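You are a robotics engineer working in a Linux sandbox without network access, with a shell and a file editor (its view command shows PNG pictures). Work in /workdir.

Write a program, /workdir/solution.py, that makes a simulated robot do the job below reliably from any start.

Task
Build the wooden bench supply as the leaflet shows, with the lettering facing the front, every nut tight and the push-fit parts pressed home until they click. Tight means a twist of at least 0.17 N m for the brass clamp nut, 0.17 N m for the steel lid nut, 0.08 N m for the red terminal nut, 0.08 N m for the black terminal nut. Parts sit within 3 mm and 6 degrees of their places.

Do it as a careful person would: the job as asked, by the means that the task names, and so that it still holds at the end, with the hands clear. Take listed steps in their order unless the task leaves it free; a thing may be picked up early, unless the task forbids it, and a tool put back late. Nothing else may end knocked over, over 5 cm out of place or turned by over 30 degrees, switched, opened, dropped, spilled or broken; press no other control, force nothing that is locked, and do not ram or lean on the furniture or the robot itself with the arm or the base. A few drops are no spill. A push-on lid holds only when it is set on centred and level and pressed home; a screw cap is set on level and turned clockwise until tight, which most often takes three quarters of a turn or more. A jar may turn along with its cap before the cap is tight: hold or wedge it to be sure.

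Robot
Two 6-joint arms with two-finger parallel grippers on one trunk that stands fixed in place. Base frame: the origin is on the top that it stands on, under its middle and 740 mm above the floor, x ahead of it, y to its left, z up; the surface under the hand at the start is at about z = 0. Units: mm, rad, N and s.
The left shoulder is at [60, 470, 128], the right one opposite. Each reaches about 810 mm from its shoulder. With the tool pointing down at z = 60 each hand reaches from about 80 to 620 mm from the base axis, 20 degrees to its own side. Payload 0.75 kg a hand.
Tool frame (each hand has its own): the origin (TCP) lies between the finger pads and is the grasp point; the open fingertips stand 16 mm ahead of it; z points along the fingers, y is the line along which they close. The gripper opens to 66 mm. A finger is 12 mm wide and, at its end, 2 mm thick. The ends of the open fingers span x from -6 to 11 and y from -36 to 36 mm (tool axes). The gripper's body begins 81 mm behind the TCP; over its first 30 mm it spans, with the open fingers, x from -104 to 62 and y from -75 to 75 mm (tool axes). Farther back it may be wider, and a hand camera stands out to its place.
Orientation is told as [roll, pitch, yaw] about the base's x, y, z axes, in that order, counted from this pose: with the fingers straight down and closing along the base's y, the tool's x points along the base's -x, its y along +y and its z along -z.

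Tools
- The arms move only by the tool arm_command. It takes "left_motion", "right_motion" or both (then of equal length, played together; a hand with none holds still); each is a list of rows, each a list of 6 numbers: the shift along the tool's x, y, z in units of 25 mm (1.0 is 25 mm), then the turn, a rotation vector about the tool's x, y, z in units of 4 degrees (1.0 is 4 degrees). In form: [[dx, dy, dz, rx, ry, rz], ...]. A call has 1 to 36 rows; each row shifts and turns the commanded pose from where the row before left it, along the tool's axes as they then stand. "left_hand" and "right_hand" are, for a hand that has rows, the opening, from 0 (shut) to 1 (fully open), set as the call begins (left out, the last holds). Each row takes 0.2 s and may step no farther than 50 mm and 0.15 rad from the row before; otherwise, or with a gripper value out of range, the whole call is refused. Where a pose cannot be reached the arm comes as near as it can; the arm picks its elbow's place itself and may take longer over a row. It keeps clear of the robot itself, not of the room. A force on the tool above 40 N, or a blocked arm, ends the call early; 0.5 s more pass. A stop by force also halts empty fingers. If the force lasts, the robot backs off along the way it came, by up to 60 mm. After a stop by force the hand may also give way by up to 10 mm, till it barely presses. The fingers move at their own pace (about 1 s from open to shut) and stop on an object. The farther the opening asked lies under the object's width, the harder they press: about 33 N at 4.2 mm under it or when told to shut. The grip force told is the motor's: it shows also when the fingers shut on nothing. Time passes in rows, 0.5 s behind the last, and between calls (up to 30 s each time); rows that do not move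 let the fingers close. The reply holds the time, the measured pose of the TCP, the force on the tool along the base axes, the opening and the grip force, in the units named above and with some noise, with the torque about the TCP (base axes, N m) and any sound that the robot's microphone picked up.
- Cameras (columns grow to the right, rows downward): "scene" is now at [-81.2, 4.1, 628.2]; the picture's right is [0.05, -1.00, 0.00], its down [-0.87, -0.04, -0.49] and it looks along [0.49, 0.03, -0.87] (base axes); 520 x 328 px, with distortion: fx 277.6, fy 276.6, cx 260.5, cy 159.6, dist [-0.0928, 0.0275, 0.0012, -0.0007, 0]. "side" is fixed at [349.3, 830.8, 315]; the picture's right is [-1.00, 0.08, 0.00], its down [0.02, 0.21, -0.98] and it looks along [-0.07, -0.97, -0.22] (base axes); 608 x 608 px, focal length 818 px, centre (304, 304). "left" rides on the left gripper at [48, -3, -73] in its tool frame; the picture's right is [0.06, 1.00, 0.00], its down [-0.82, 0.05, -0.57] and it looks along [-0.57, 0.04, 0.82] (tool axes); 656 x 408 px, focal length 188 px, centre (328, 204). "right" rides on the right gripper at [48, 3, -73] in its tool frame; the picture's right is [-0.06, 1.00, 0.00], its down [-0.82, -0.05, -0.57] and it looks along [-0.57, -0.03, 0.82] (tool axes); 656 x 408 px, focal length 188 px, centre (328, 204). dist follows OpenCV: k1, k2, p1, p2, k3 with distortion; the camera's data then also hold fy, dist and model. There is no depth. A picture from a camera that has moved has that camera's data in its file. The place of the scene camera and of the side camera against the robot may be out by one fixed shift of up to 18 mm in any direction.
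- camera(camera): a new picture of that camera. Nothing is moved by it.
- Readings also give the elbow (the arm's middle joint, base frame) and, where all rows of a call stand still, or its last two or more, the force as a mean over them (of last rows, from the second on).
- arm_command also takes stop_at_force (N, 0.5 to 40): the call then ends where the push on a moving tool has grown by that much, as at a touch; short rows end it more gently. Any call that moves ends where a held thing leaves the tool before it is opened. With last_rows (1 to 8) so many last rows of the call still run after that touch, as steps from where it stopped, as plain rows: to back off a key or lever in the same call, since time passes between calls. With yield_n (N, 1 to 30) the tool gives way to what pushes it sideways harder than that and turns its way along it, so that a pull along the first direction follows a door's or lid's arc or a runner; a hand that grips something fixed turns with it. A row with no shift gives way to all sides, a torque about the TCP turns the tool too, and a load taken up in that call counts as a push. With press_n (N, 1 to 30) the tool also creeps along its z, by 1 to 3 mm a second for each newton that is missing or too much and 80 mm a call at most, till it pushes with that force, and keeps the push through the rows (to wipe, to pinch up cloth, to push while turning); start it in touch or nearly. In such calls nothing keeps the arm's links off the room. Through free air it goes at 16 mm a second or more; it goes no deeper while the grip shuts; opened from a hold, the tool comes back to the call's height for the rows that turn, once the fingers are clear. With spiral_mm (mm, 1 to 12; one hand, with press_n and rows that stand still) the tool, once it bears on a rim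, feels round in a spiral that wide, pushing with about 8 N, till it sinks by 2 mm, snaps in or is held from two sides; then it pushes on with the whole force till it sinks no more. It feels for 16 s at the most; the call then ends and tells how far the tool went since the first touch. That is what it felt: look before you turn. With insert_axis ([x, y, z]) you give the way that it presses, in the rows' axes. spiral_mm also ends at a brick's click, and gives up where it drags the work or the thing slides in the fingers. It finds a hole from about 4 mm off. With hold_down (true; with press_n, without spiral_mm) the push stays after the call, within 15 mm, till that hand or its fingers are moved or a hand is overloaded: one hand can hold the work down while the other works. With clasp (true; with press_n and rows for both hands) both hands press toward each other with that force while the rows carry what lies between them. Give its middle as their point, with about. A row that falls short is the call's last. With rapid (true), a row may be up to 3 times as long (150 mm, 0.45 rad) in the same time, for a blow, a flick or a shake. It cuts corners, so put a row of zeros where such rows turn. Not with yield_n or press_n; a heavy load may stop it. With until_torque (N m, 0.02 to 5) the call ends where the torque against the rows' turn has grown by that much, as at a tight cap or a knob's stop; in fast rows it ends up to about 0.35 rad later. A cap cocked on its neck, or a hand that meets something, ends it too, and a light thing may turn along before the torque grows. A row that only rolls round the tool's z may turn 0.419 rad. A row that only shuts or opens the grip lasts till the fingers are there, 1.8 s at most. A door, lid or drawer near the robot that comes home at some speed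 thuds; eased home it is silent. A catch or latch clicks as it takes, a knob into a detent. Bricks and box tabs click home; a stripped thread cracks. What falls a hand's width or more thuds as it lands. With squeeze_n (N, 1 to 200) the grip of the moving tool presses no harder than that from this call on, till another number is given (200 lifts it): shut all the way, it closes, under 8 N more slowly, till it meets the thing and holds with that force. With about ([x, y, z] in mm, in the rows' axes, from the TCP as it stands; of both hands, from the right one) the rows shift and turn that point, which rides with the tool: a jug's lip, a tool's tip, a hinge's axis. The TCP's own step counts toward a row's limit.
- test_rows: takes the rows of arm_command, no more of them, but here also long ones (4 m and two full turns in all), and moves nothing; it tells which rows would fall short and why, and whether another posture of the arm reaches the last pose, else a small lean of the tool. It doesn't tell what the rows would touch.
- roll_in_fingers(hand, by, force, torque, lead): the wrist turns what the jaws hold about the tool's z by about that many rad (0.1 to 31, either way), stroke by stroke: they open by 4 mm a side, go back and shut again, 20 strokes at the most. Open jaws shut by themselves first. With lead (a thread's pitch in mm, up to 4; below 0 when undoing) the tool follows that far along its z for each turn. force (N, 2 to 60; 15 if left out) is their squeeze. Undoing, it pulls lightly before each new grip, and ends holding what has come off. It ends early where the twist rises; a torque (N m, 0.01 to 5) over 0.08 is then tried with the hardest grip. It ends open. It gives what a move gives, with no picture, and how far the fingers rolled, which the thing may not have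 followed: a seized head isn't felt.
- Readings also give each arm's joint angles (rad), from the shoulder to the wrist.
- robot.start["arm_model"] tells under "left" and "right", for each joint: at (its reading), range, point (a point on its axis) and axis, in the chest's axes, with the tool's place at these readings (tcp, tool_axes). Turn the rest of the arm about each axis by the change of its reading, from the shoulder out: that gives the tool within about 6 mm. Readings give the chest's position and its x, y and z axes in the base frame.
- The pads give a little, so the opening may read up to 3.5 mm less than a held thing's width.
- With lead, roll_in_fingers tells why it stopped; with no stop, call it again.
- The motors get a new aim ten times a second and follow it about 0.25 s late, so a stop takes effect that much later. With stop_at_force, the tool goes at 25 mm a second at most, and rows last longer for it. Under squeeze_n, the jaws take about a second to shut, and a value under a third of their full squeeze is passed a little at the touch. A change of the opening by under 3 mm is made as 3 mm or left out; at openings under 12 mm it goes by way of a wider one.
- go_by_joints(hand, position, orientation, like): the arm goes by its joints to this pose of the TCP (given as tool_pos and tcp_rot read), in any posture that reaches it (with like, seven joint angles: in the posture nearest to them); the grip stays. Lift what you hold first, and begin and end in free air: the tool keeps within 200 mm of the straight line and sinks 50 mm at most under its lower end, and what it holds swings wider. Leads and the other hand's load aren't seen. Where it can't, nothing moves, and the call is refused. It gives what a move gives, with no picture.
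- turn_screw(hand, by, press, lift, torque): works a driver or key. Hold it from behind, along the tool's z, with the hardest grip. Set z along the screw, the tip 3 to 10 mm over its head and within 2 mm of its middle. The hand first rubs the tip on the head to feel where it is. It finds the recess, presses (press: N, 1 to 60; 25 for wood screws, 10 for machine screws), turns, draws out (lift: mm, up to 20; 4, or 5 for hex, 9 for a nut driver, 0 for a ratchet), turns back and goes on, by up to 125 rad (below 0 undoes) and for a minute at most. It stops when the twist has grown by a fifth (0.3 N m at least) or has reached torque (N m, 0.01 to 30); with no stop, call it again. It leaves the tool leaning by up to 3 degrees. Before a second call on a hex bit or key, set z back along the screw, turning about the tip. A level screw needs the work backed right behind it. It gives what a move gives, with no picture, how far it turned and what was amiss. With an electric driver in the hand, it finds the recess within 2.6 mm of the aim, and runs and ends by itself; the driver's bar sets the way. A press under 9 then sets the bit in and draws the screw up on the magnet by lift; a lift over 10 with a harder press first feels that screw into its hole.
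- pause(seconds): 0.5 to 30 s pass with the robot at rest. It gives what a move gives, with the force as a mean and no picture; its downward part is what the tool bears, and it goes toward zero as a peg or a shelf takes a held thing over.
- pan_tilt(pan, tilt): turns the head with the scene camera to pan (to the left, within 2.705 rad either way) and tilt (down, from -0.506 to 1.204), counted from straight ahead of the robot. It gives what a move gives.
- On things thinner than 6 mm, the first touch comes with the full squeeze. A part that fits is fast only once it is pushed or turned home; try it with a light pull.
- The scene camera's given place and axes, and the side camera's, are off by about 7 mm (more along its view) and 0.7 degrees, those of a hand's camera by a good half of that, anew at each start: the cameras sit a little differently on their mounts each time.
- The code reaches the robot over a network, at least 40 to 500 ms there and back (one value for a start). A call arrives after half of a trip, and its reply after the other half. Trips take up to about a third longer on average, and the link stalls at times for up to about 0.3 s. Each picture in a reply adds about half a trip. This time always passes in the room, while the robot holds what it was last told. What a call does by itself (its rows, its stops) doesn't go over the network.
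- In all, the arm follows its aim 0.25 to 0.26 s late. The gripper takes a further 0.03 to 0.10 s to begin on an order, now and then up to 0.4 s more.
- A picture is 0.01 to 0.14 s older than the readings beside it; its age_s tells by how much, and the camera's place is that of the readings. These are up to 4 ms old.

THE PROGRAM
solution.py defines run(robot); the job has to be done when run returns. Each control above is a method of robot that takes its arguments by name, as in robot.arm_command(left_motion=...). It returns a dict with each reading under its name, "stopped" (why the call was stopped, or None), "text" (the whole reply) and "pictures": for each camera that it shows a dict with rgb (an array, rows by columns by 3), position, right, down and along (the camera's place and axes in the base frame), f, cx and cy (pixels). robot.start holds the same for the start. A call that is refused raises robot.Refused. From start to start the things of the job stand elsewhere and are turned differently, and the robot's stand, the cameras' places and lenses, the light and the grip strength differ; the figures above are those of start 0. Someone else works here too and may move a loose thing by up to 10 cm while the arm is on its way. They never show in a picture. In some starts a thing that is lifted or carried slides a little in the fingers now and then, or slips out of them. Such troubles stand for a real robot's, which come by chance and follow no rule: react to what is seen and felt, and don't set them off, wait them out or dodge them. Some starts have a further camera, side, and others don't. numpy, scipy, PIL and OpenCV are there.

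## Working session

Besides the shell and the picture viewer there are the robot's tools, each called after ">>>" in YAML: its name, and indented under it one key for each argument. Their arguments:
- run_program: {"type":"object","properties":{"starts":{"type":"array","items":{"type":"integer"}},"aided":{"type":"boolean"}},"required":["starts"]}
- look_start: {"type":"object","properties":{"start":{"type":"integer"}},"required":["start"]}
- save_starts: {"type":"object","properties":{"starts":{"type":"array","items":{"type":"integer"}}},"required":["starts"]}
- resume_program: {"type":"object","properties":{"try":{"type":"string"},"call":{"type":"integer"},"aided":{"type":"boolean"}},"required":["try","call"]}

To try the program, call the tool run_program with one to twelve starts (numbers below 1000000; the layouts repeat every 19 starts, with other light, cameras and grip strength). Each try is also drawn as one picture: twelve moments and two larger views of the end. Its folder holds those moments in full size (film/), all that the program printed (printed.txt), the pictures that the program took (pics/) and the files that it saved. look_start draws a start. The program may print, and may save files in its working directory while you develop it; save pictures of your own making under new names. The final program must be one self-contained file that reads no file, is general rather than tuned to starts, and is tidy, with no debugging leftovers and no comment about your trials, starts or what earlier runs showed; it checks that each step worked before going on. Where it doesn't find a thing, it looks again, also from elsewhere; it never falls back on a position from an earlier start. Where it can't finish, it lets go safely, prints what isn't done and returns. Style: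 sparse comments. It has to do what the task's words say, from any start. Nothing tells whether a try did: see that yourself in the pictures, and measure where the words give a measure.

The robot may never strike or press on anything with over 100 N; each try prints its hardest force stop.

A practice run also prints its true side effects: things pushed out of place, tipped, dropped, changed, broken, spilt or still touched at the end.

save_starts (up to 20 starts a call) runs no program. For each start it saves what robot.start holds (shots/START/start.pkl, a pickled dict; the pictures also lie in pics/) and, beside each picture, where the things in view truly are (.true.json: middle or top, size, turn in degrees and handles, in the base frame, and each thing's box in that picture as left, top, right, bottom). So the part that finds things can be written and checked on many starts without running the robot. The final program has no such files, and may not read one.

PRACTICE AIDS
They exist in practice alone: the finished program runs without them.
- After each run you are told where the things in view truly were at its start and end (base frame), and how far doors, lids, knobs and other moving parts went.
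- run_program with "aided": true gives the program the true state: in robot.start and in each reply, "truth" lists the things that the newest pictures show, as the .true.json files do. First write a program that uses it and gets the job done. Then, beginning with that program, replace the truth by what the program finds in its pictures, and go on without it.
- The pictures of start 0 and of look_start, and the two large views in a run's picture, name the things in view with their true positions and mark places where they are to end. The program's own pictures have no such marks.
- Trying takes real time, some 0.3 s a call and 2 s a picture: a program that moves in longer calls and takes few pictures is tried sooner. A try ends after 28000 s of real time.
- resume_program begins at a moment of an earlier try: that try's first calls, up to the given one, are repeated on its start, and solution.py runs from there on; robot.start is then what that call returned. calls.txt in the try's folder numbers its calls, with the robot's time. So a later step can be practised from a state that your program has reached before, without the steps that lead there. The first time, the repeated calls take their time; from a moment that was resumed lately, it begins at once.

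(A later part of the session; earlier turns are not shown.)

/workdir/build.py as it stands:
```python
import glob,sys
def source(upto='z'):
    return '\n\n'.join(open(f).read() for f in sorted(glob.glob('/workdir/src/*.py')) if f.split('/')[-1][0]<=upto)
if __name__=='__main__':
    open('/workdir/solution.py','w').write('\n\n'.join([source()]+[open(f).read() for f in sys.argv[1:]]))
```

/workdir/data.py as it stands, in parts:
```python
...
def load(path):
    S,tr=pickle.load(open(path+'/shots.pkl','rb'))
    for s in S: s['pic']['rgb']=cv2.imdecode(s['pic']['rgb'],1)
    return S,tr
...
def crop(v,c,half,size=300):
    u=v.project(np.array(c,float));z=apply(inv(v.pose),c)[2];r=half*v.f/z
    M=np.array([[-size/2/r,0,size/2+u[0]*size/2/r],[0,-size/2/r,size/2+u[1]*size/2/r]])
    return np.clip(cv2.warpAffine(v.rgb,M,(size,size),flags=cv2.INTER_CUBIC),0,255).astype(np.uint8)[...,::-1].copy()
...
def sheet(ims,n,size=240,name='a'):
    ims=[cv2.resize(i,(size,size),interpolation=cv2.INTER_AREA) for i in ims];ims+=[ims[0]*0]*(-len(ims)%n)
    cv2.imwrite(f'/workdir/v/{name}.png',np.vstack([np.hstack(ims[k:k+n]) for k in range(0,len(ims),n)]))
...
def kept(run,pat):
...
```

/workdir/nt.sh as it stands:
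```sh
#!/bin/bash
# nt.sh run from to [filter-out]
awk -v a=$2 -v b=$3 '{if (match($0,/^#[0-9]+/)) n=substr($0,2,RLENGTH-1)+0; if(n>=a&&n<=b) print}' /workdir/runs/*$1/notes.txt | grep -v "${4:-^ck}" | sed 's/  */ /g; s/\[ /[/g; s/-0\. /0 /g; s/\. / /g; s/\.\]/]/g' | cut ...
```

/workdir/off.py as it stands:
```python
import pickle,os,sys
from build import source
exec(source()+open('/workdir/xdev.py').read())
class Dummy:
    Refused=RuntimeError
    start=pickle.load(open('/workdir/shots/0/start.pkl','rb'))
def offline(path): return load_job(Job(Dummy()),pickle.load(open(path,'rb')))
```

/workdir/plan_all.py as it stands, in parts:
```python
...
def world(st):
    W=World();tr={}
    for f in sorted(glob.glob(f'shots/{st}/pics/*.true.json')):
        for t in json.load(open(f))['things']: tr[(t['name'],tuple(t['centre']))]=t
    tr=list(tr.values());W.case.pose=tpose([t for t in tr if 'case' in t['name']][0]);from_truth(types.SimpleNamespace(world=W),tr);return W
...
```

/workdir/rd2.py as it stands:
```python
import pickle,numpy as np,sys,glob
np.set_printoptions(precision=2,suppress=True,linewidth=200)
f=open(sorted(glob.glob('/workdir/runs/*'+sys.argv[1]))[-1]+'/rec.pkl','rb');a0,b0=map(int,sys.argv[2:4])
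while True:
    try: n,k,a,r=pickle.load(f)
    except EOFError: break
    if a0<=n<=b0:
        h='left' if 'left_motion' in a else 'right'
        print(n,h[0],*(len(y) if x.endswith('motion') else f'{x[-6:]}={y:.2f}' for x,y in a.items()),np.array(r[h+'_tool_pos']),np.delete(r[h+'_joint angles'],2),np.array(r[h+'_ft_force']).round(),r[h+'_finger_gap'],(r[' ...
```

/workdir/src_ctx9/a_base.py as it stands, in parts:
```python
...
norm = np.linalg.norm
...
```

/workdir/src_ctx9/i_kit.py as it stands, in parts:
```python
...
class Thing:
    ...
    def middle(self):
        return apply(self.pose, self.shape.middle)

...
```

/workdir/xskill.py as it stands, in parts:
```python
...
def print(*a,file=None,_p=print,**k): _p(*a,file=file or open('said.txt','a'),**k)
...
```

```bash
cd /workdir && ./nt.sh 036_start76 790 900 "hold \|dip\|roll" | head -50; ./nt.sh 036_start76 613 700 "hold \|dip\|roll" | grep track; python3 - <<'E'
import cv2,glob,numpy as np
fs=[f for f in sorted(glob.glob('/workdir/runs/036_start76/o/*lid*'))]
print(len(fs),fs[:3])
E
```

```text
#792 track lid 0.40 n569 [0.4 0 -0.1 0.1 0 -0.1]
#792 nut at 2.0 [[78.0, 93.0], [0.0, 15.0]]
#807 track lid 0.41 n568 [-0.1 -0.7 0 0 0 0.3]
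#807 nut at 2.1 [[78.0, 93.0], [0.0, 15.0]]
#819 TROUBLE the lid nut slipped out of the fingers
#833 find done
#839 measure lid nut True 0.49 [0.6 0.3 1.2 0 0 0 ]
#848 fetch lid nut right True lean 1 [-1.2 -0.1 0.2 0 0.6 0 ]
#853 close_in(2) [180.1 152.6 -78.2 -0.6 0 -42 ]
#857 put_down done
#863 measure lid nut True 0.71 [0.2 1.7 0.5 0 0 0 ]
#871 fetch lid nut left True lean 1 [-0.2 -0.2 0.2 0 0.3 0 ]
ck held9 871
#873 track case 0.52 n480 [1.6 0.9 0.7 0.2 -0.7 -0.5]
#875 track lid 0.50 n1034 [0.2 0 -0.5 0.3 0.5 0 ]
#875 presented [0.5 0.4 30.1 0.1 -0.3 0.2] true 1 -1 -1 yaw - tilt 0
#879 close_in(3) [0.4 0 17.6 1 -0.1 0.3]
#883 track lid 0.50 n590 [-0.1 0 -0.2 -0.1 0.1 0.1]
 seen [2.9 -0.4 15.6 0.8 0 -0.6] true 1 -1 -1 yaw - tilt 0
#890 close_in(6) [0.2 -0.2 17.2 0 0.1 0 ]
#898 close_in(3) [-0.4 1.1 16.7 0.7 0 0.1]
#613 track case 0.33 n143 [0.8 1.5 0.9 -0.1 -0.3 -0.7]
#630 track case 0.53 n455 [-0.9 -1.6 -0.4 0 0.3 0.7]
#632 track lid 0.51 n984 [0.4 -0.1 -0.5 0.4 0.6 0 ]
#640 track lid 0.50 n566 [0.1 0 -0.1 -0.1 0 0 ]
#645 track lid 0.48 n582 [0 0 0 0 0 -0]
#656 track lid 0.41 n578 [0.2 0.2 0.2 -0.2 0.1 -0.1]
#665 track lid 0.39 n608 [0.1 0 -0.1 -0.4 0 -0.1]
#674 track lid 0.41 n597 [-0.1 -0.1 -0.1 -0.1 0 0.1]
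#683 track lid 0.39 n583 [-0.2 0 -0.1 0.1 0 -0.1]
#693 track lid 0.40 n604 [0.1 0 -0.1 -0.2 0.1 0 ]
44 ['/workdir/runs/036_start76/o/104_lid.png', '/workdir/runs/036_start76/o/105_lid.png', '/workdir/runs/036_start76/o/106_lid.png']
```

```bash
cd /workdir && ls runs/036_start76/pics | tail -8; ls runs/036_start76/pics | wc -l; ls runs/036_start76; cat runs/036_start76/pics/$(ls runs/036_start76/pics | grep json | tail -1) | head -c 600; ./nt.sh 036_start83 725 830 "hold \|dip\|track" | grep -v "roll .* lag 0.0[123]"; du -sh runs; df -h . | tail -1
```

```text
933_left.json
933_left.png
935_left.json
935_left.png
943_left.json
943_left.png
971_left.json
971_left.png
378
calls.txt
ck_done0.pkl
ck_done1.pkl
ck_done2.pkl
ck_done3.pkl
ck_done4.pkl
ck_done5.pkl
ck_done6.pkl
ck_done7.pkl
ck_done8.pkl
ck_held0.pkl
ck_held1.pkl
ck_held2.pkl
ck_held3.pkl
ck_held4.pkl
ck_held5.pkl
ck_held6.pkl
ck_held7.pkl
ck_held8.pkl
ck_held9.pkl
ck_prep.pkl
film
film.png
k
log.txt
notes.txt
o
pics
printed.txt
rec.pkl
said.txt
solution.py
sum.txt
{"position": [349.3, -0.8, 188.9], "right": [-0.9994, -0.0277, 0.0217], "down": [-0.0106, 0.8252, 0.5649], "along": [-0.0336, 0.5643, -0.8249], "f": 188.2, "cx": 328.0, "cy": 204.0, "age_s": 0.022}#725 inspect 0.58 [-0.3 0.4 0.1 0.2 -0.2 -0.1] true 0 0 0 yaw -1 tilt 0
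== #725 lid true 0 0 0 yaw -1 tilt 0 45s
ck done8 725
#730 measure lid nut True 0.61 [0.1 -0.1 0.7 0 0 0 ]
#739 fetch lid nut right True lean 1 [-0.7 0.1 -0.6 0 -0.2 0 ]
ck held9 739
#743 presented [0.5 -3.1 29.2 -0.4 0.2 0.5] true -2 1 29 yaw - tilt 1
#748 close_in(4) [-0.5 -0.6 17.3 -0.3 0.4 0.1]
 seen [-0.6 -0.8 10.2 0.1 0.5 -0.3] true 0 1 9 yaw - tilt 2
#753 lower done
#755 roll 2.79 lag 0.006 tw 0.09 [-0.2 -0.5 1.3] [-6 -8 2] 20.2 
#758 nut at 3.8 [[0.0, 15.0], [81.0, 96.0]]
#763 roll 2.80 lag 0.003 tw 0.12 [0.6 -0.2 2.8] [0 -2 8] 20.0 
#766 nut at 2.5 [[0.0, 15.0], [80.0, 95.0]]
#770 roll 2.80 lag 0.001 tw 0.06 [0.5 -0.3 1.1] [0 0 8] 20.0 
#773 nut at 1.8 [[0.0, 15.0], [79.0, 94.0]]
 ! case moved [0 1 -2] by call 778
#782 nut at 1.5 [[0.0, 15.0], [78.0, 93.0]]
#788 roll 0.82 lag 0.000 tw -0.22 [-0.7 -1.3 0 ] [5 9 4] 20.0 stopped in row 20 (right hand): the torque grew by the amo
#795 roll 1.19 lag 0.000 tw -0.14 [-0.4 -0.7 -0.3] [3 6 4] 20.2 stopped in row 4 (right hand): the torque grew by the am
#801 nut at 1.1 [[0.0, 15.0], [78.0, 93.0]]
#807 roll -2.58 lag 0.000 tw -0.25 [-0.7 -2.1 1.6] [5 9 6] 20.2 stopped in row 3 (right hand): the torque grew by the am
== #816 lid nut true -0 0 0 yaw - tilt 0 338s stroke6
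ck done9 816
#822 measure lid nut True 0.50 [0.9 -0.7 2.1 0 -0.1 0 ]
4.2G	runs
/dev/vda        252G  5.8G   76G   8% /
```

```bash
cd /workdir && cat > t.py <<'E'
from data import *
from off import offline
ims=[]
for s in (76,77,78,79,80,81,82,83):
    job=offline(f'runs/036_start{s}/ck_prep.pkl')
    tr=json.load(open(glob.glob(f'shots/{s%19}/pics/000_scene.true.json')[0]))['things']
    out=[]
    for p in job.world.parts:
        if p.name in('lid nut','knob','brass nut'):
            t=min(tr,key=lambda t:norm(np.array(t['centre'][:2])-p.middle[:2]))
            out.append(f"{p.name}>{t['name'][:9]} {norm(np.array(t['centre'][:2])-p.middle[:2]):.0f}")
    print(s,out)
for d in kept('036_start83','measure_lid_nut')+kept('036_start76','measure_lid_nut'):
    W=d['W'];T=d['before'];
    for v in d['views']: ims.append(crop(v,T[:3,3]+(0,0,8),18,200))
    print(d['file'],T[:3,3].round())
sheet(ims,6,200)
E
python3 t.py
```

```text
76 ['brass nut>brass cla 3', 'lid nut>steel lid 3', 'lid nut>steel lid 4', 'knob>white vol 3']
77 ['brass nut>brass cla 6', 'lid nut>steel lid 8', 'lid nut>steel lid 6', 'knob>white vol 1']
78 ['brass nut>brass cla 5', 'lid nut>steel lid 3', 'lid nut>steel lid 2', 'knob>white vol 3']
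79 ['brass nut>brass cla 3', 'lid nut>steel lid 5', 'lid nut>steel lid 5', 'knob>white vol 5']Traceback (most recent call last):
  File "/workdir/t.py", line 10, in <module>
    t=min(tr,key=lambda t:norm(np.array(t['centre'][:2])-p.middle[:2]))
  File "/workdir/t.py", line 10, in <lambda>
    t=min(tr,key=lambda t:norm(np.array(t['centre'][:2])-p.middle[:2]))
                                                         ^^^^^^^^
  File "<string>", line 1158, in middle
  File "<string>", line 51, in apply
TypeError: 'NoneType' object is not subscriptable
```

View /workdir/v/a.png

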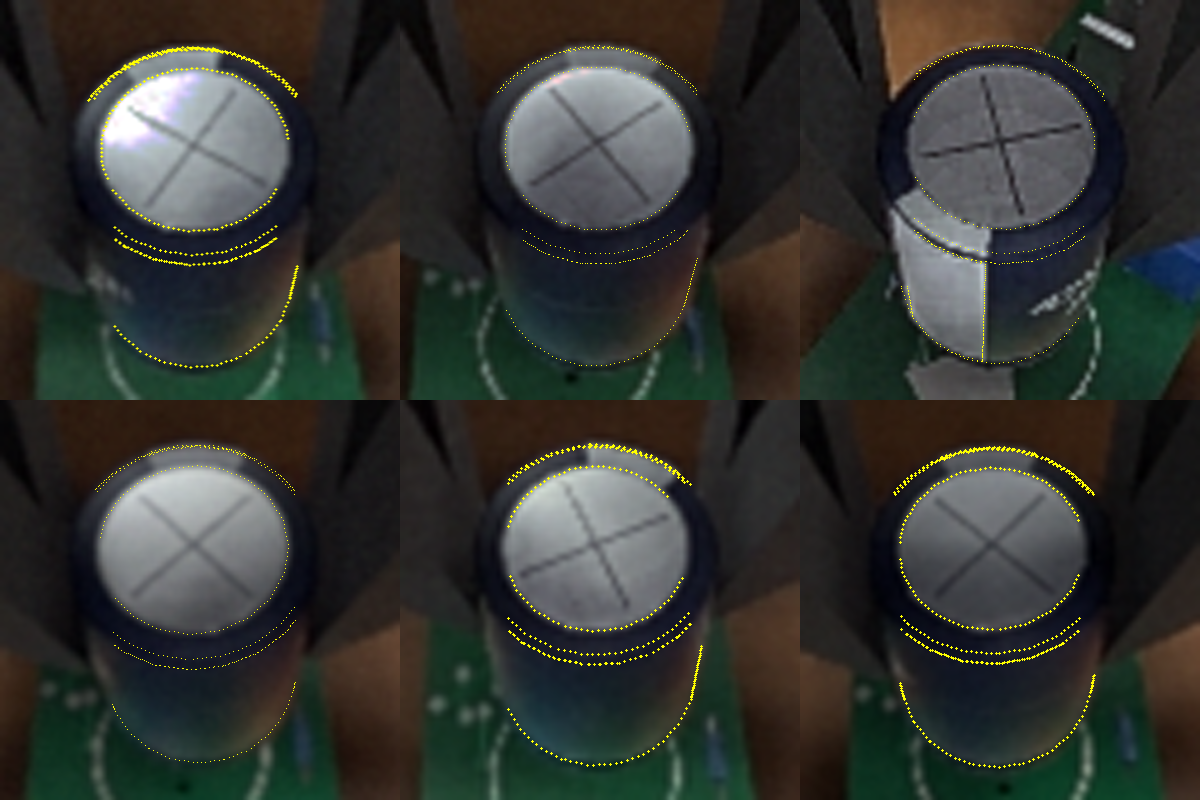

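```bash
cd /workdir && sed -i "s/if p.name in('lid nut','knob','brass nut'):/if p.name in('lid nut','knob','brass nut') and p.local is not None:/; s/(76,77,78,79,80,81,82,83)/(80,81,82,83)/" t.py && python3 t.py; head -1 runs/036_start8[012]/said.txt; ./nt.sh 036_start83 817 905 "hold \|dip\|track\|close_in" | head -40
```

```text
80 ['brass nut>brass cla 4', 'lid nut>steel lid 5', 'knob>white vol 4']
81 ['brass nut>brass cla 1', 'lid nut>steel lid 1', 'lid nut>steel lid 2', 'knob>white vol 0']
82 ['brass nut>brass cla 2', 'lid nut>steel lid 2', 'lid nut>steel lid 2', 'knob>white vol 3']
83 ['brass nut>brass cla 2', 'lid nut>steel lid 2', 'lid nut>white vol 3', 'knob>steel lid 3']
0730_measure_lid_nut [ 375. -202.    0.]
0822_measure_lid_nut [ 52. -66.   1.]
0850_measure_lid_nut [ 411. -299.    0.]
0917_measure_lid_nut [ 335. -127.   90.]
0944_measure_lid_nut [ 151. -139.    0.]
0619_measure_lid_nut [460.  73.   1.]
0839_measure_lid_nut [418. -27.   1.]
0863_measure_lid_nut [111.  82.   0.]
==> runs/036_start80/said.txt <==
missing ['lid nut'] {'left': 150.0, 'right': np.float64(132.0)}

==> runs/036_start81/said.txt <==
missing [] {'left': 150.0, 'right': np.float64(84.0)}

==> runs/036_start82/said.txt <==
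missing [] {'left': 150.0, 'right': np.float64(128.0)}
#822 measure lid nut True 0.50 [0.9 -0.7 2.1 0 -0.1 0 ]
#834 fetch lid nut right True lean 14 [1.2 0.1 -0.8 0 0.3 0 ]
#845 put_down done
#850 measure lid nut True 0.51 [1 0.4 2.8 0 0 0 ]
#859 fetch lid nut right True lean 1 [3 0.1 -3.3 0 -0.3 0 ]
ck held10 859
#863 presented [-0.9 -0.4 30.2 0.3 0.3 0.1] true -108 0 0 yaw - tilt 0
 seen [0.4 -0.8 0 1.2 -1.9 0.5] true -108 0 0 yaw - tilt 0
#874 lower done
#877 nut at 8.3 [[0.0, 15.0], [78.0, 93.0]]
#884 TROUBLE the lid nut slipped out of the fingers
#898 find done
#898 TROUBLE no grip was found for the lid nut
```

View /workdir/v/a.png

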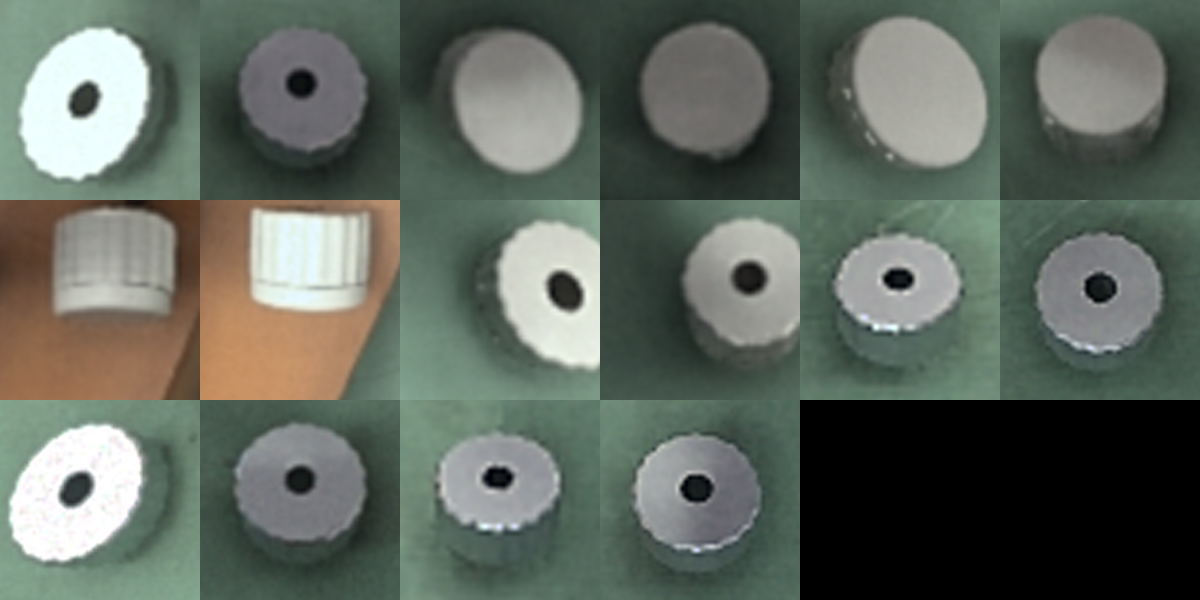

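```bash
cd /workdir && ./nt.sh 036_start77 142 186 | head -40; python3 - <<'E'
import json
for st in (1,13):
    tr=json.load(open(f'/workdir/shots/{st}/pics/000_scene.true.json'))['things']
    print([ (t['name'],t['centre'],t['yaw'],t['tilt'],t['foot_top_z']) for t in tr if 'disc' in t['name'] or 'board' in t['name'] or 'panel' in t['name'] and 'volt' not in t['name']])
E
ls runs/036_start77/o | sed -n '14,30p'
```

```text
#142 track case 0.58 n1117 [-0.2 -0.1 -0.1 0 0 0.1]
#142 inspect 0.20 [-0.2 0 0.8 -0.9 1.2 0 ] true -1 0 -0 yaw - tilt 0
== #142 transformer true -1 0 -0 yaw - tilt 0 80s
#147 measure board True 0.73 [0.4 0.1 0 0.4 -0.1 -0.1]
#157 hold 0.73 [1.7 -0.4 -0.3 0.3 -0.1 0 ] 14.8
#157 fetch board left True lean 2 [0.6 -0.4 -1.3 0.3 -0.1 0 ]
#159 hold 0.65 [0 0 0 0.1 -0.1 0 ] 14.8
#164 close_in(4) [-368.2 138.3 -17.6 0.8 0 -91.7]
#165 dip 5.0 2 [-368.1 138.2 -17.8] [-10 2 32] 
#168 put_down done
#173 measure disc False -0.23 [0 0 0 0 0 0]
#173 fetch disc left False lean 2 
#184 find done
#184 TROUBLE no grip was found for the disc
[('steel clamp disc', [189.0, 278.0, 18.0], -88.0, 0, [16.0, 20.0]), ('green regulator board', [173.0, 269.0, 26.0], 94.0, 1, [17.0, 34.0]), ('cream front panel', [399.0, 258.0, 36.0], -88.0, 0, [6.0, 66.0]), ('black back panel', [444.0, 259.0, 36.0], -88.0, 0, [6.0, 66.0])]
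[('steel clamp disc', [223.0, 221.0, 18.0], -90.0, 2, [15.0, 21.0]), ('green regulator board', [247.0, 243.0, 25.0], -1.0, 2, [16.0, 35.0]), ('cream front panel', [433.0, 193.0, 36.0], -90.0, 0, [6.0, 66.0]), ('black back panel', [478.0, 193.0, 36.0], -90.0, 0, [6.0, 66.0])]
014_disc.png
```

```bash
cd /workdir && cat > t.py <<'E'
from data import *
ims=[]
R='036_start77'
for d in kept(R,'measure_board')+kept(R,'hold_board')+kept(R,'measure_disc'):
    t=[x for x in d['truth'] if 'disc' in x['name'] or 'board' in x['name']]
    print(d['file'],[(x['name'][:9],x['centre'],x['yaw'],x['tilt'],x['foot_top_z']) for x in t])
    c=np.array([x for x in t if 'board' in x['name']][0]['centre'],float) if 'disc' not in d['file'] else np.array([189,278,18.])
    for v in d['views']: ims.append(crop(v,c,70,400))
fs=sorted(glob.glob(f'runs/{R}/pics/17[5-9]*.png')+glob.glob(f'runs/{R}/pics/18[0-4]*.png'));print(fs)
sheet(ims,3,400)
E
python3 t.py; tail -12 runs/036_start77/printed.txt | cut -c1-400
```

```text
0147_measure_board [('steel cla', [189.0, 278.0, 18.0], -88.0, 0, [16.0, 20.0]), ('green reg', [173.0, 269.0, 26.0], 94.0, 1, [17.0, 34.0])]
0157_hold_board [('steel cla', [187.0, 282.0, 40.0], -88.0, 1, [38.0, 43.0]), ('green reg', [171.0, 272.0, 49.0], 95.0, 2, [40.0, 58.0])]
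0159_hold_board [('steel cla', [273.0, 438.0, 28.0], 1.0, 0, [26.0, 30.0]), ('green reg', [283.0, 422.0, 36.0], -176.0, 0, [28.0, 44.0])]
0173_measure_disc [('steel cla', [275.0, 441.0, 2.0], 2.0, 0, [0.0, 4.0]), ('green reg', [284.0, 425.0, 10.0], -176.0, 1, [1.0, 18.0])]
['runs/036_start77/pics/177_left.png']
#235 disc Trouble 
```

View /workdir/v/a.png

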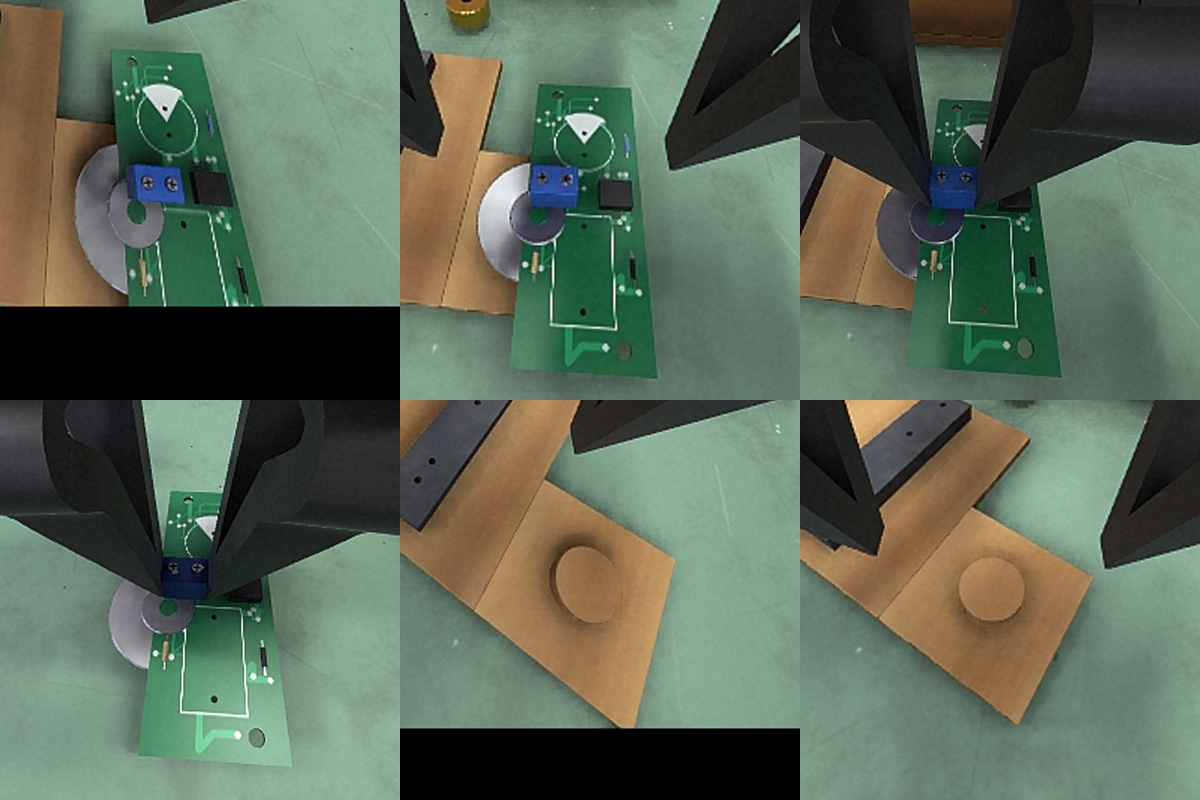

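```bash
cd /workdir && ./nt.sh 036_start80 377 600 "hold \|track\|dip\|close_in" | cut -c1-100 | head -30;  echo; ./nt.sh 036_start80 395 425 "hold \|track" | cut -c1-100 | head -24; echo; ./nt.sh 036_start83 274 398 "hold \|track\|close_in" | cut -c1-100 | head -60
```

```text
#382 measure board True 0.61 [-1.4 0.3 1.7 -2.1 -0.6 -0.5]
#392 fetch board right True lean 13 [0.4 0.3 -0.1 -0.9 -0.6 -0.3]
ck held3 392
#398 presented [-1.1 -1.1 25.3 0.6 -0.3 0 ] true -1 -1 25 yaw 0 tilt 1
 seen [-0.7 0.3 3.9 0.6 0.9 0.2] true 0 -0 3 yaw 0 tilt 1
 ! case moved [0 2 -1] by call 416
 seen [-0.5 -0.4 4.6 -1.1 -0.1 0.1] true -0 -1 4 yaw 0 tilt 0
 ! case moved [4 1 -1] by call 419
 ! case moved [-3 -1 1] by call 421
 ! case moved [-2 -2 2] by call 428
 ! case moved [4 2 -2] by call 431
 ! case moved [-3 0 0] by call 439
 ! case moved [-3 1 1] by call 440
 seen [0.4 -1.3 2.9 -1.7 2.9 1.4] true 0 -0 3 yaw 0 tilt 2
 ! case moved [2 3 -2] by call 445
 ! case moved [-2 -1 1] by call 446
 ! case moved [-1 -2 1] by call 453
 ! case moved [5 1 -1] by call 457
 ! case moved [-3 -1 1] by call 458
 ! case moved [-2 -2 1] by call 462
 ! case moved [3 1 -1] by call 465
 ! case moved [-2 0 0] by call 470
 seen [1.2 -2.7 5.8 -1.9 -0.5 -0.2] true -1 -1 5 yaw -2 tilt 2
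 ! case moved [2 0 0] by call 475
 ! case moved [0 -2 0] by call 481
 seen [0.3 1.7 4.6 -0.4 0.4 0.4] true 0 -1 4 yaw 0 tilt 1
 ! case moved [2 0 1] by call 486
 ! case moved [-2 -1 0] by call 494
 ! case moved [-2 1 0] by call 495
 ! case moved [3 2 -1] by call 498

#398 presented [-1.1 -1.1 25.3 0.6 -0.3 0 ] true -1 -1 25 yaw 0 tilt 1
#405 close_in(6) [-0.5 0.5 8.6 0.9 0.6 0 ]
#406 dip 5.1 2 [-0.7 -0.5 5.3] [-2 -4 4] 
#407 dip 0.5 2.5 2.5 [-1.1 -0.5 4.4] [2 1 5] 
#408 dip 2.0 5 0 [-1.1 -0.3 3.7] [-1 -4 8] 
 seen [-0.7 0.3 3.9 0.6 0.9 0.2] true 0 -0 3 yaw 0 tilt 1
#410 dip -5.0 [-0.8 0.4 4.6] [4 5 -5] 
#412 close_in(2) [-0.1 0.2 8.5 0.4 0.3 0.2]
#413 dip 5.0 2 [-0.9 0.1 5.5] [-3 -4 1] 
#414 dip 0.5 2.5 2.5 [-1.5 0.5 5.5] [-4 -6 1] 
#415 dip 2.0 5 0 [-1.6 0.5 5.4] [-2 -4 8] 
 ! case moved [0 2 -1] by call 416
#416 dip 2.0 6 2 [-2.1 -0.1 4.5] [0 -1 7] 
 seen [-0.5 -0.4 4.6 -1.1 -0.1 0.1] true -0 -1 4 yaw 0 tilt 0
#418 dip -5.0 [-1.7 0.8 6.8] [4 4 -6] 
 ! case moved [4 1 -1] by call 419
 ! case moved [-3 -1 1] by call 421

#280 measure board True 0.68 [-0.6 -0.1 0.5 -0.1 -0.2 0 ]
#292 fetch board left True lean 0 [-0.1 0 -0.4 -0.1 0.6 0 ]
ck held3 292
#298 presented [2.2 -3.7 21.9 -0.4 0.2 -0.4] true 1 -3 21 yaw -1 tilt 0
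#305 dip 6.1 2 [-0.5 -0.8 6.7] [-1 4 2] 
#306 dip 0.5 2.5 2.5 [1 -0.4 6 ] [2 -5 5] 
#307 dip 2.0 5 0 [1.1 -0.5 3.7] [-2 6 5] 
 seen [0.5 -0.3 3.9 -0.2 0.3 -0.2] true 0 0 3 yaw 0 tilt 1
 ! case moved [-1 2 -1] by call 309
#309 dip -5.0 [-2.5 -1.1 4.5] [1 1 -4] 
 ! case moved [1 -2 1] by call 312
 ! case moved [1 -2 1] by call 314
 ! case moved [0 2 -1] by call 316
#317 dip 4.9 2 [0.4 0.6 5.1] [1 -7 5] 
#318 dip 0.5 2.5 2.5 [-1 0.6 3.1] [-3 10 -1] 
#319 dip 2.0 5 0 [-0.6 0.8 2.9] [1 -2 7] 
 seen [0.2 0.4 3.1 1.1 1.3 0.2] true 1 0 2 yaw 0 tilt 3
#321 dip 3.1 2 0 [0.2 0.4 2.9] [-5 9 2] 
#322 dip 2.9 4 0 [0.3 0.4 2.8] [0 -5 11] 
#323 dip 2.8 5 1.2 [0.3 0.5 2.6] [-2 -2 8] 
#324 dip 2.6 8 2 [0 0.4 1.9] [-1 -6 13] 
#325 dip 1.9 11 2 [0.1 0.3 1.4] [1 -6 17] 
#325 lower done
#332 inspect 0.55 [0.3 0 2 1.1 1.6 0 ] true 1 0 1 yaw 0 tilt 2
#337 inspect 0.57 [0.2 0 2.2 0.5 1.5 -0.1] true 1 0 1 yaw 0 tilt 2
#345 dip 6.2 5 0 [263.6 -37.1 40.6] [-2 5 6] 
#346 dip 1.0 10 0 [263.7 -37.1 40.2] [-3 2 14] 
#348 press done
#352 inspect 0.58 [0 0.1 1.4 -6.3 0.4 0.1] true 1 1 1 yaw 0 tilt 6
#357 inspect 0.53 [0.1 0.1 1.6 -6 0.3 0.1] true 1 1 1 yaw 0 tilt 6
#363 dip 4.3 5 0 [265.3 -36.7 39.6] [-2 6 6] 
#364 dip 0.5 10 0 [265.4 -36.8 39.5] [-4 7 13] 
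#365 dip 0.5 13 1 [266.1 -37.1 39.6] [-2 3 19] 
#366 dip 0.6 18 0 [266.2 -37.3 39.4] [-4 10 25] 
#368 press done
#372 inspect 0.53 [0.3 0 1.3 -5.6 0.3 0.1] true 1 1 0 yaw 0 tilt 5
#372 TROUBLE the board did not go home
#381 inspect 0.56 [0.3 0.2 1.4 -4.8 0.3 0.1] true 1 1 0 yaw 0 tilt 5
#388 dip 1.4 2 0 [1.1 0.2 1.4] [-3 -6 7] 
#389 dip 1.4 4 0 [1 0.2 1.3] [-3 -1 11] 
#390 dip 1.3 5 1.2 [0.9 0.2 1 ] [-2 -3 10] 
#391 dip 1.0 8 2 [1.1 -0.1 -0.4] [0 0 13] 
#391 lower done
#398 inspect 0.52 [0.3 0 1.2 -2.1 0.2 0 ] true 0 0 1 yaw 0 tilt 3
== #398 board true 0 0 1 yaw 0 tilt 3 245s probe2 press2
ck done3 398
#398 TROUBLE no grip was found for the heat sink
```

```bash
cd /workdir && ./nt.sh 036_start79 478 506 | cut -c1-100; python3 rd2.py 036_start79 480 500 | cut -c1-170; grep -h "case moved" runs/036_start*/notes.txt | awk '{gsub(/[][]/," "); if ($4*$4+$5*$5>30) print FILENAME,$0}' | head -20
```

```text
#486 track case 0.52 n1550 [-0.4 0.9 -1.1 -0.9 0.4 0.4]
 ! case moved [-7 0 2] by call 496
#501 track case 0.55 n684 [1 -1 1.6 -1.3 0.3 1.6]
#506 measure capacitor True 0.54 [-0.7 0.2 -1 4.1 -0.1 0.4]
#506 fetch capacitor left False lean 17 
480 r 7 [294.9   5.   84.2] [1.07 0.68 1.03 0.11 1.45 0.98] [ 0. -0. -4.] 40.9 
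481 r 22 [ 329.7 -414.5  203.4] [ 0.17 -0.29  1.96  0.05  1.44 -0.18] [5. 1. 2.] 40.9 
482 l 1 t_hand=1.00 [319.4 423.7 205.6] [ 0.16 -0.3   1.96  0.02  1.5  -0.31] [-0.  0. -1.] 66.0 
483 l 11 [353.  152.8 142.2] [ 0.83  0.3   1.45 -0.01  1.44  0.8 ] [-4.  5. -1.] 66.0 
485 l 3 [321.8 103.  131.4] [ 0.96  0.37  1.39 -0.01  1.42  0.93] [-3.  5. -0.] 66.0 
487 l 1 t_hand=0.33 [322.8 102.1 131. ] [ 0.96  0.37  1.39 -0.01  1.42  0.94] [-1.  3. -1.] 22.3 
488 l 4 [323.8 102.6 117.2] [0.95 0.37 1.44 0.   1.35 0.93] [ 1. -2.  2.] 22.3 
489 l 10 [323.4 103.2  84.8] [0.94 0.4  1.49 0.01 1.27 0.92] [ 1. -1.  2.] 22.3 
490 l 3 [322.6 104.8  78.6] [0.95 0.4  1.52 0.01 1.24 0.93] [ 5. -6.  1.] 22.3 
491 l 2 [321.  104.1  75.9] [0.95 0.4  1.53 0.01 1.23 0.92] [ 1. -1.  3.] 22.3 
492 l 2 [321.  104.2  75.5] [0.95 0.4  1.53 0.01 1.23 0.91] [0. 2. 2.] 22.3 
493 l 2 [322.7 104.1  75. ] [0.95 0.4  1.53 0.01 1.22 0.93] [ 2. -1.  1.] 22.3 
494 l 2 [321.4 104.2  74.2] [0.95 0.41 1.53 0.01 1.23 0.92] [-1.  2.  1.] 22.3 
495 l 1 t_hand=0.00 [319.8 104.6  73.8] [0.95 0.41 1.53 0.01 1.23 0.92] [-2.  2.  2.] 8.7 
496 l 9 [310.3 103.   73.8] [ 0.98  0.4   1.53 -0.01  1.25  0.98] [ 7. -3. -2.] 8.7 
497 l 2 [310.1 102.8  73.7] [ 0.98  0.4   1.53 -0.01  1.25  0.98] [ 2. -3.  0.] 8.7 
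498 l 1 t_hand=0.27 [309.9 102.8  73.7] [ 0.98  0.4   1.53 -0.01  1.25  0.98] [ 2. -3.  0.] 17.7 
499 l 10 [307.9 106.  118.7] [ 0.98  0.36  1.45 -0.01  1.4   0.97] [-1.  0. -3.] 17.7 
500 l 1 t_hand=1.00 [308.2 105.  120.3] [ 0.98  0.36  1.45 -0.01  1.4   0.97] [ 1. -2. -3.] 66.0 
-    ! case moved  -14. -33.   1.  by call 112
-    ! case moved    2. -21.  -6.  by call 114
-    ! case moved  -7.  0.  2.  by call 496
-    ! case moved  -19. -22.  -6.  by call 115
```

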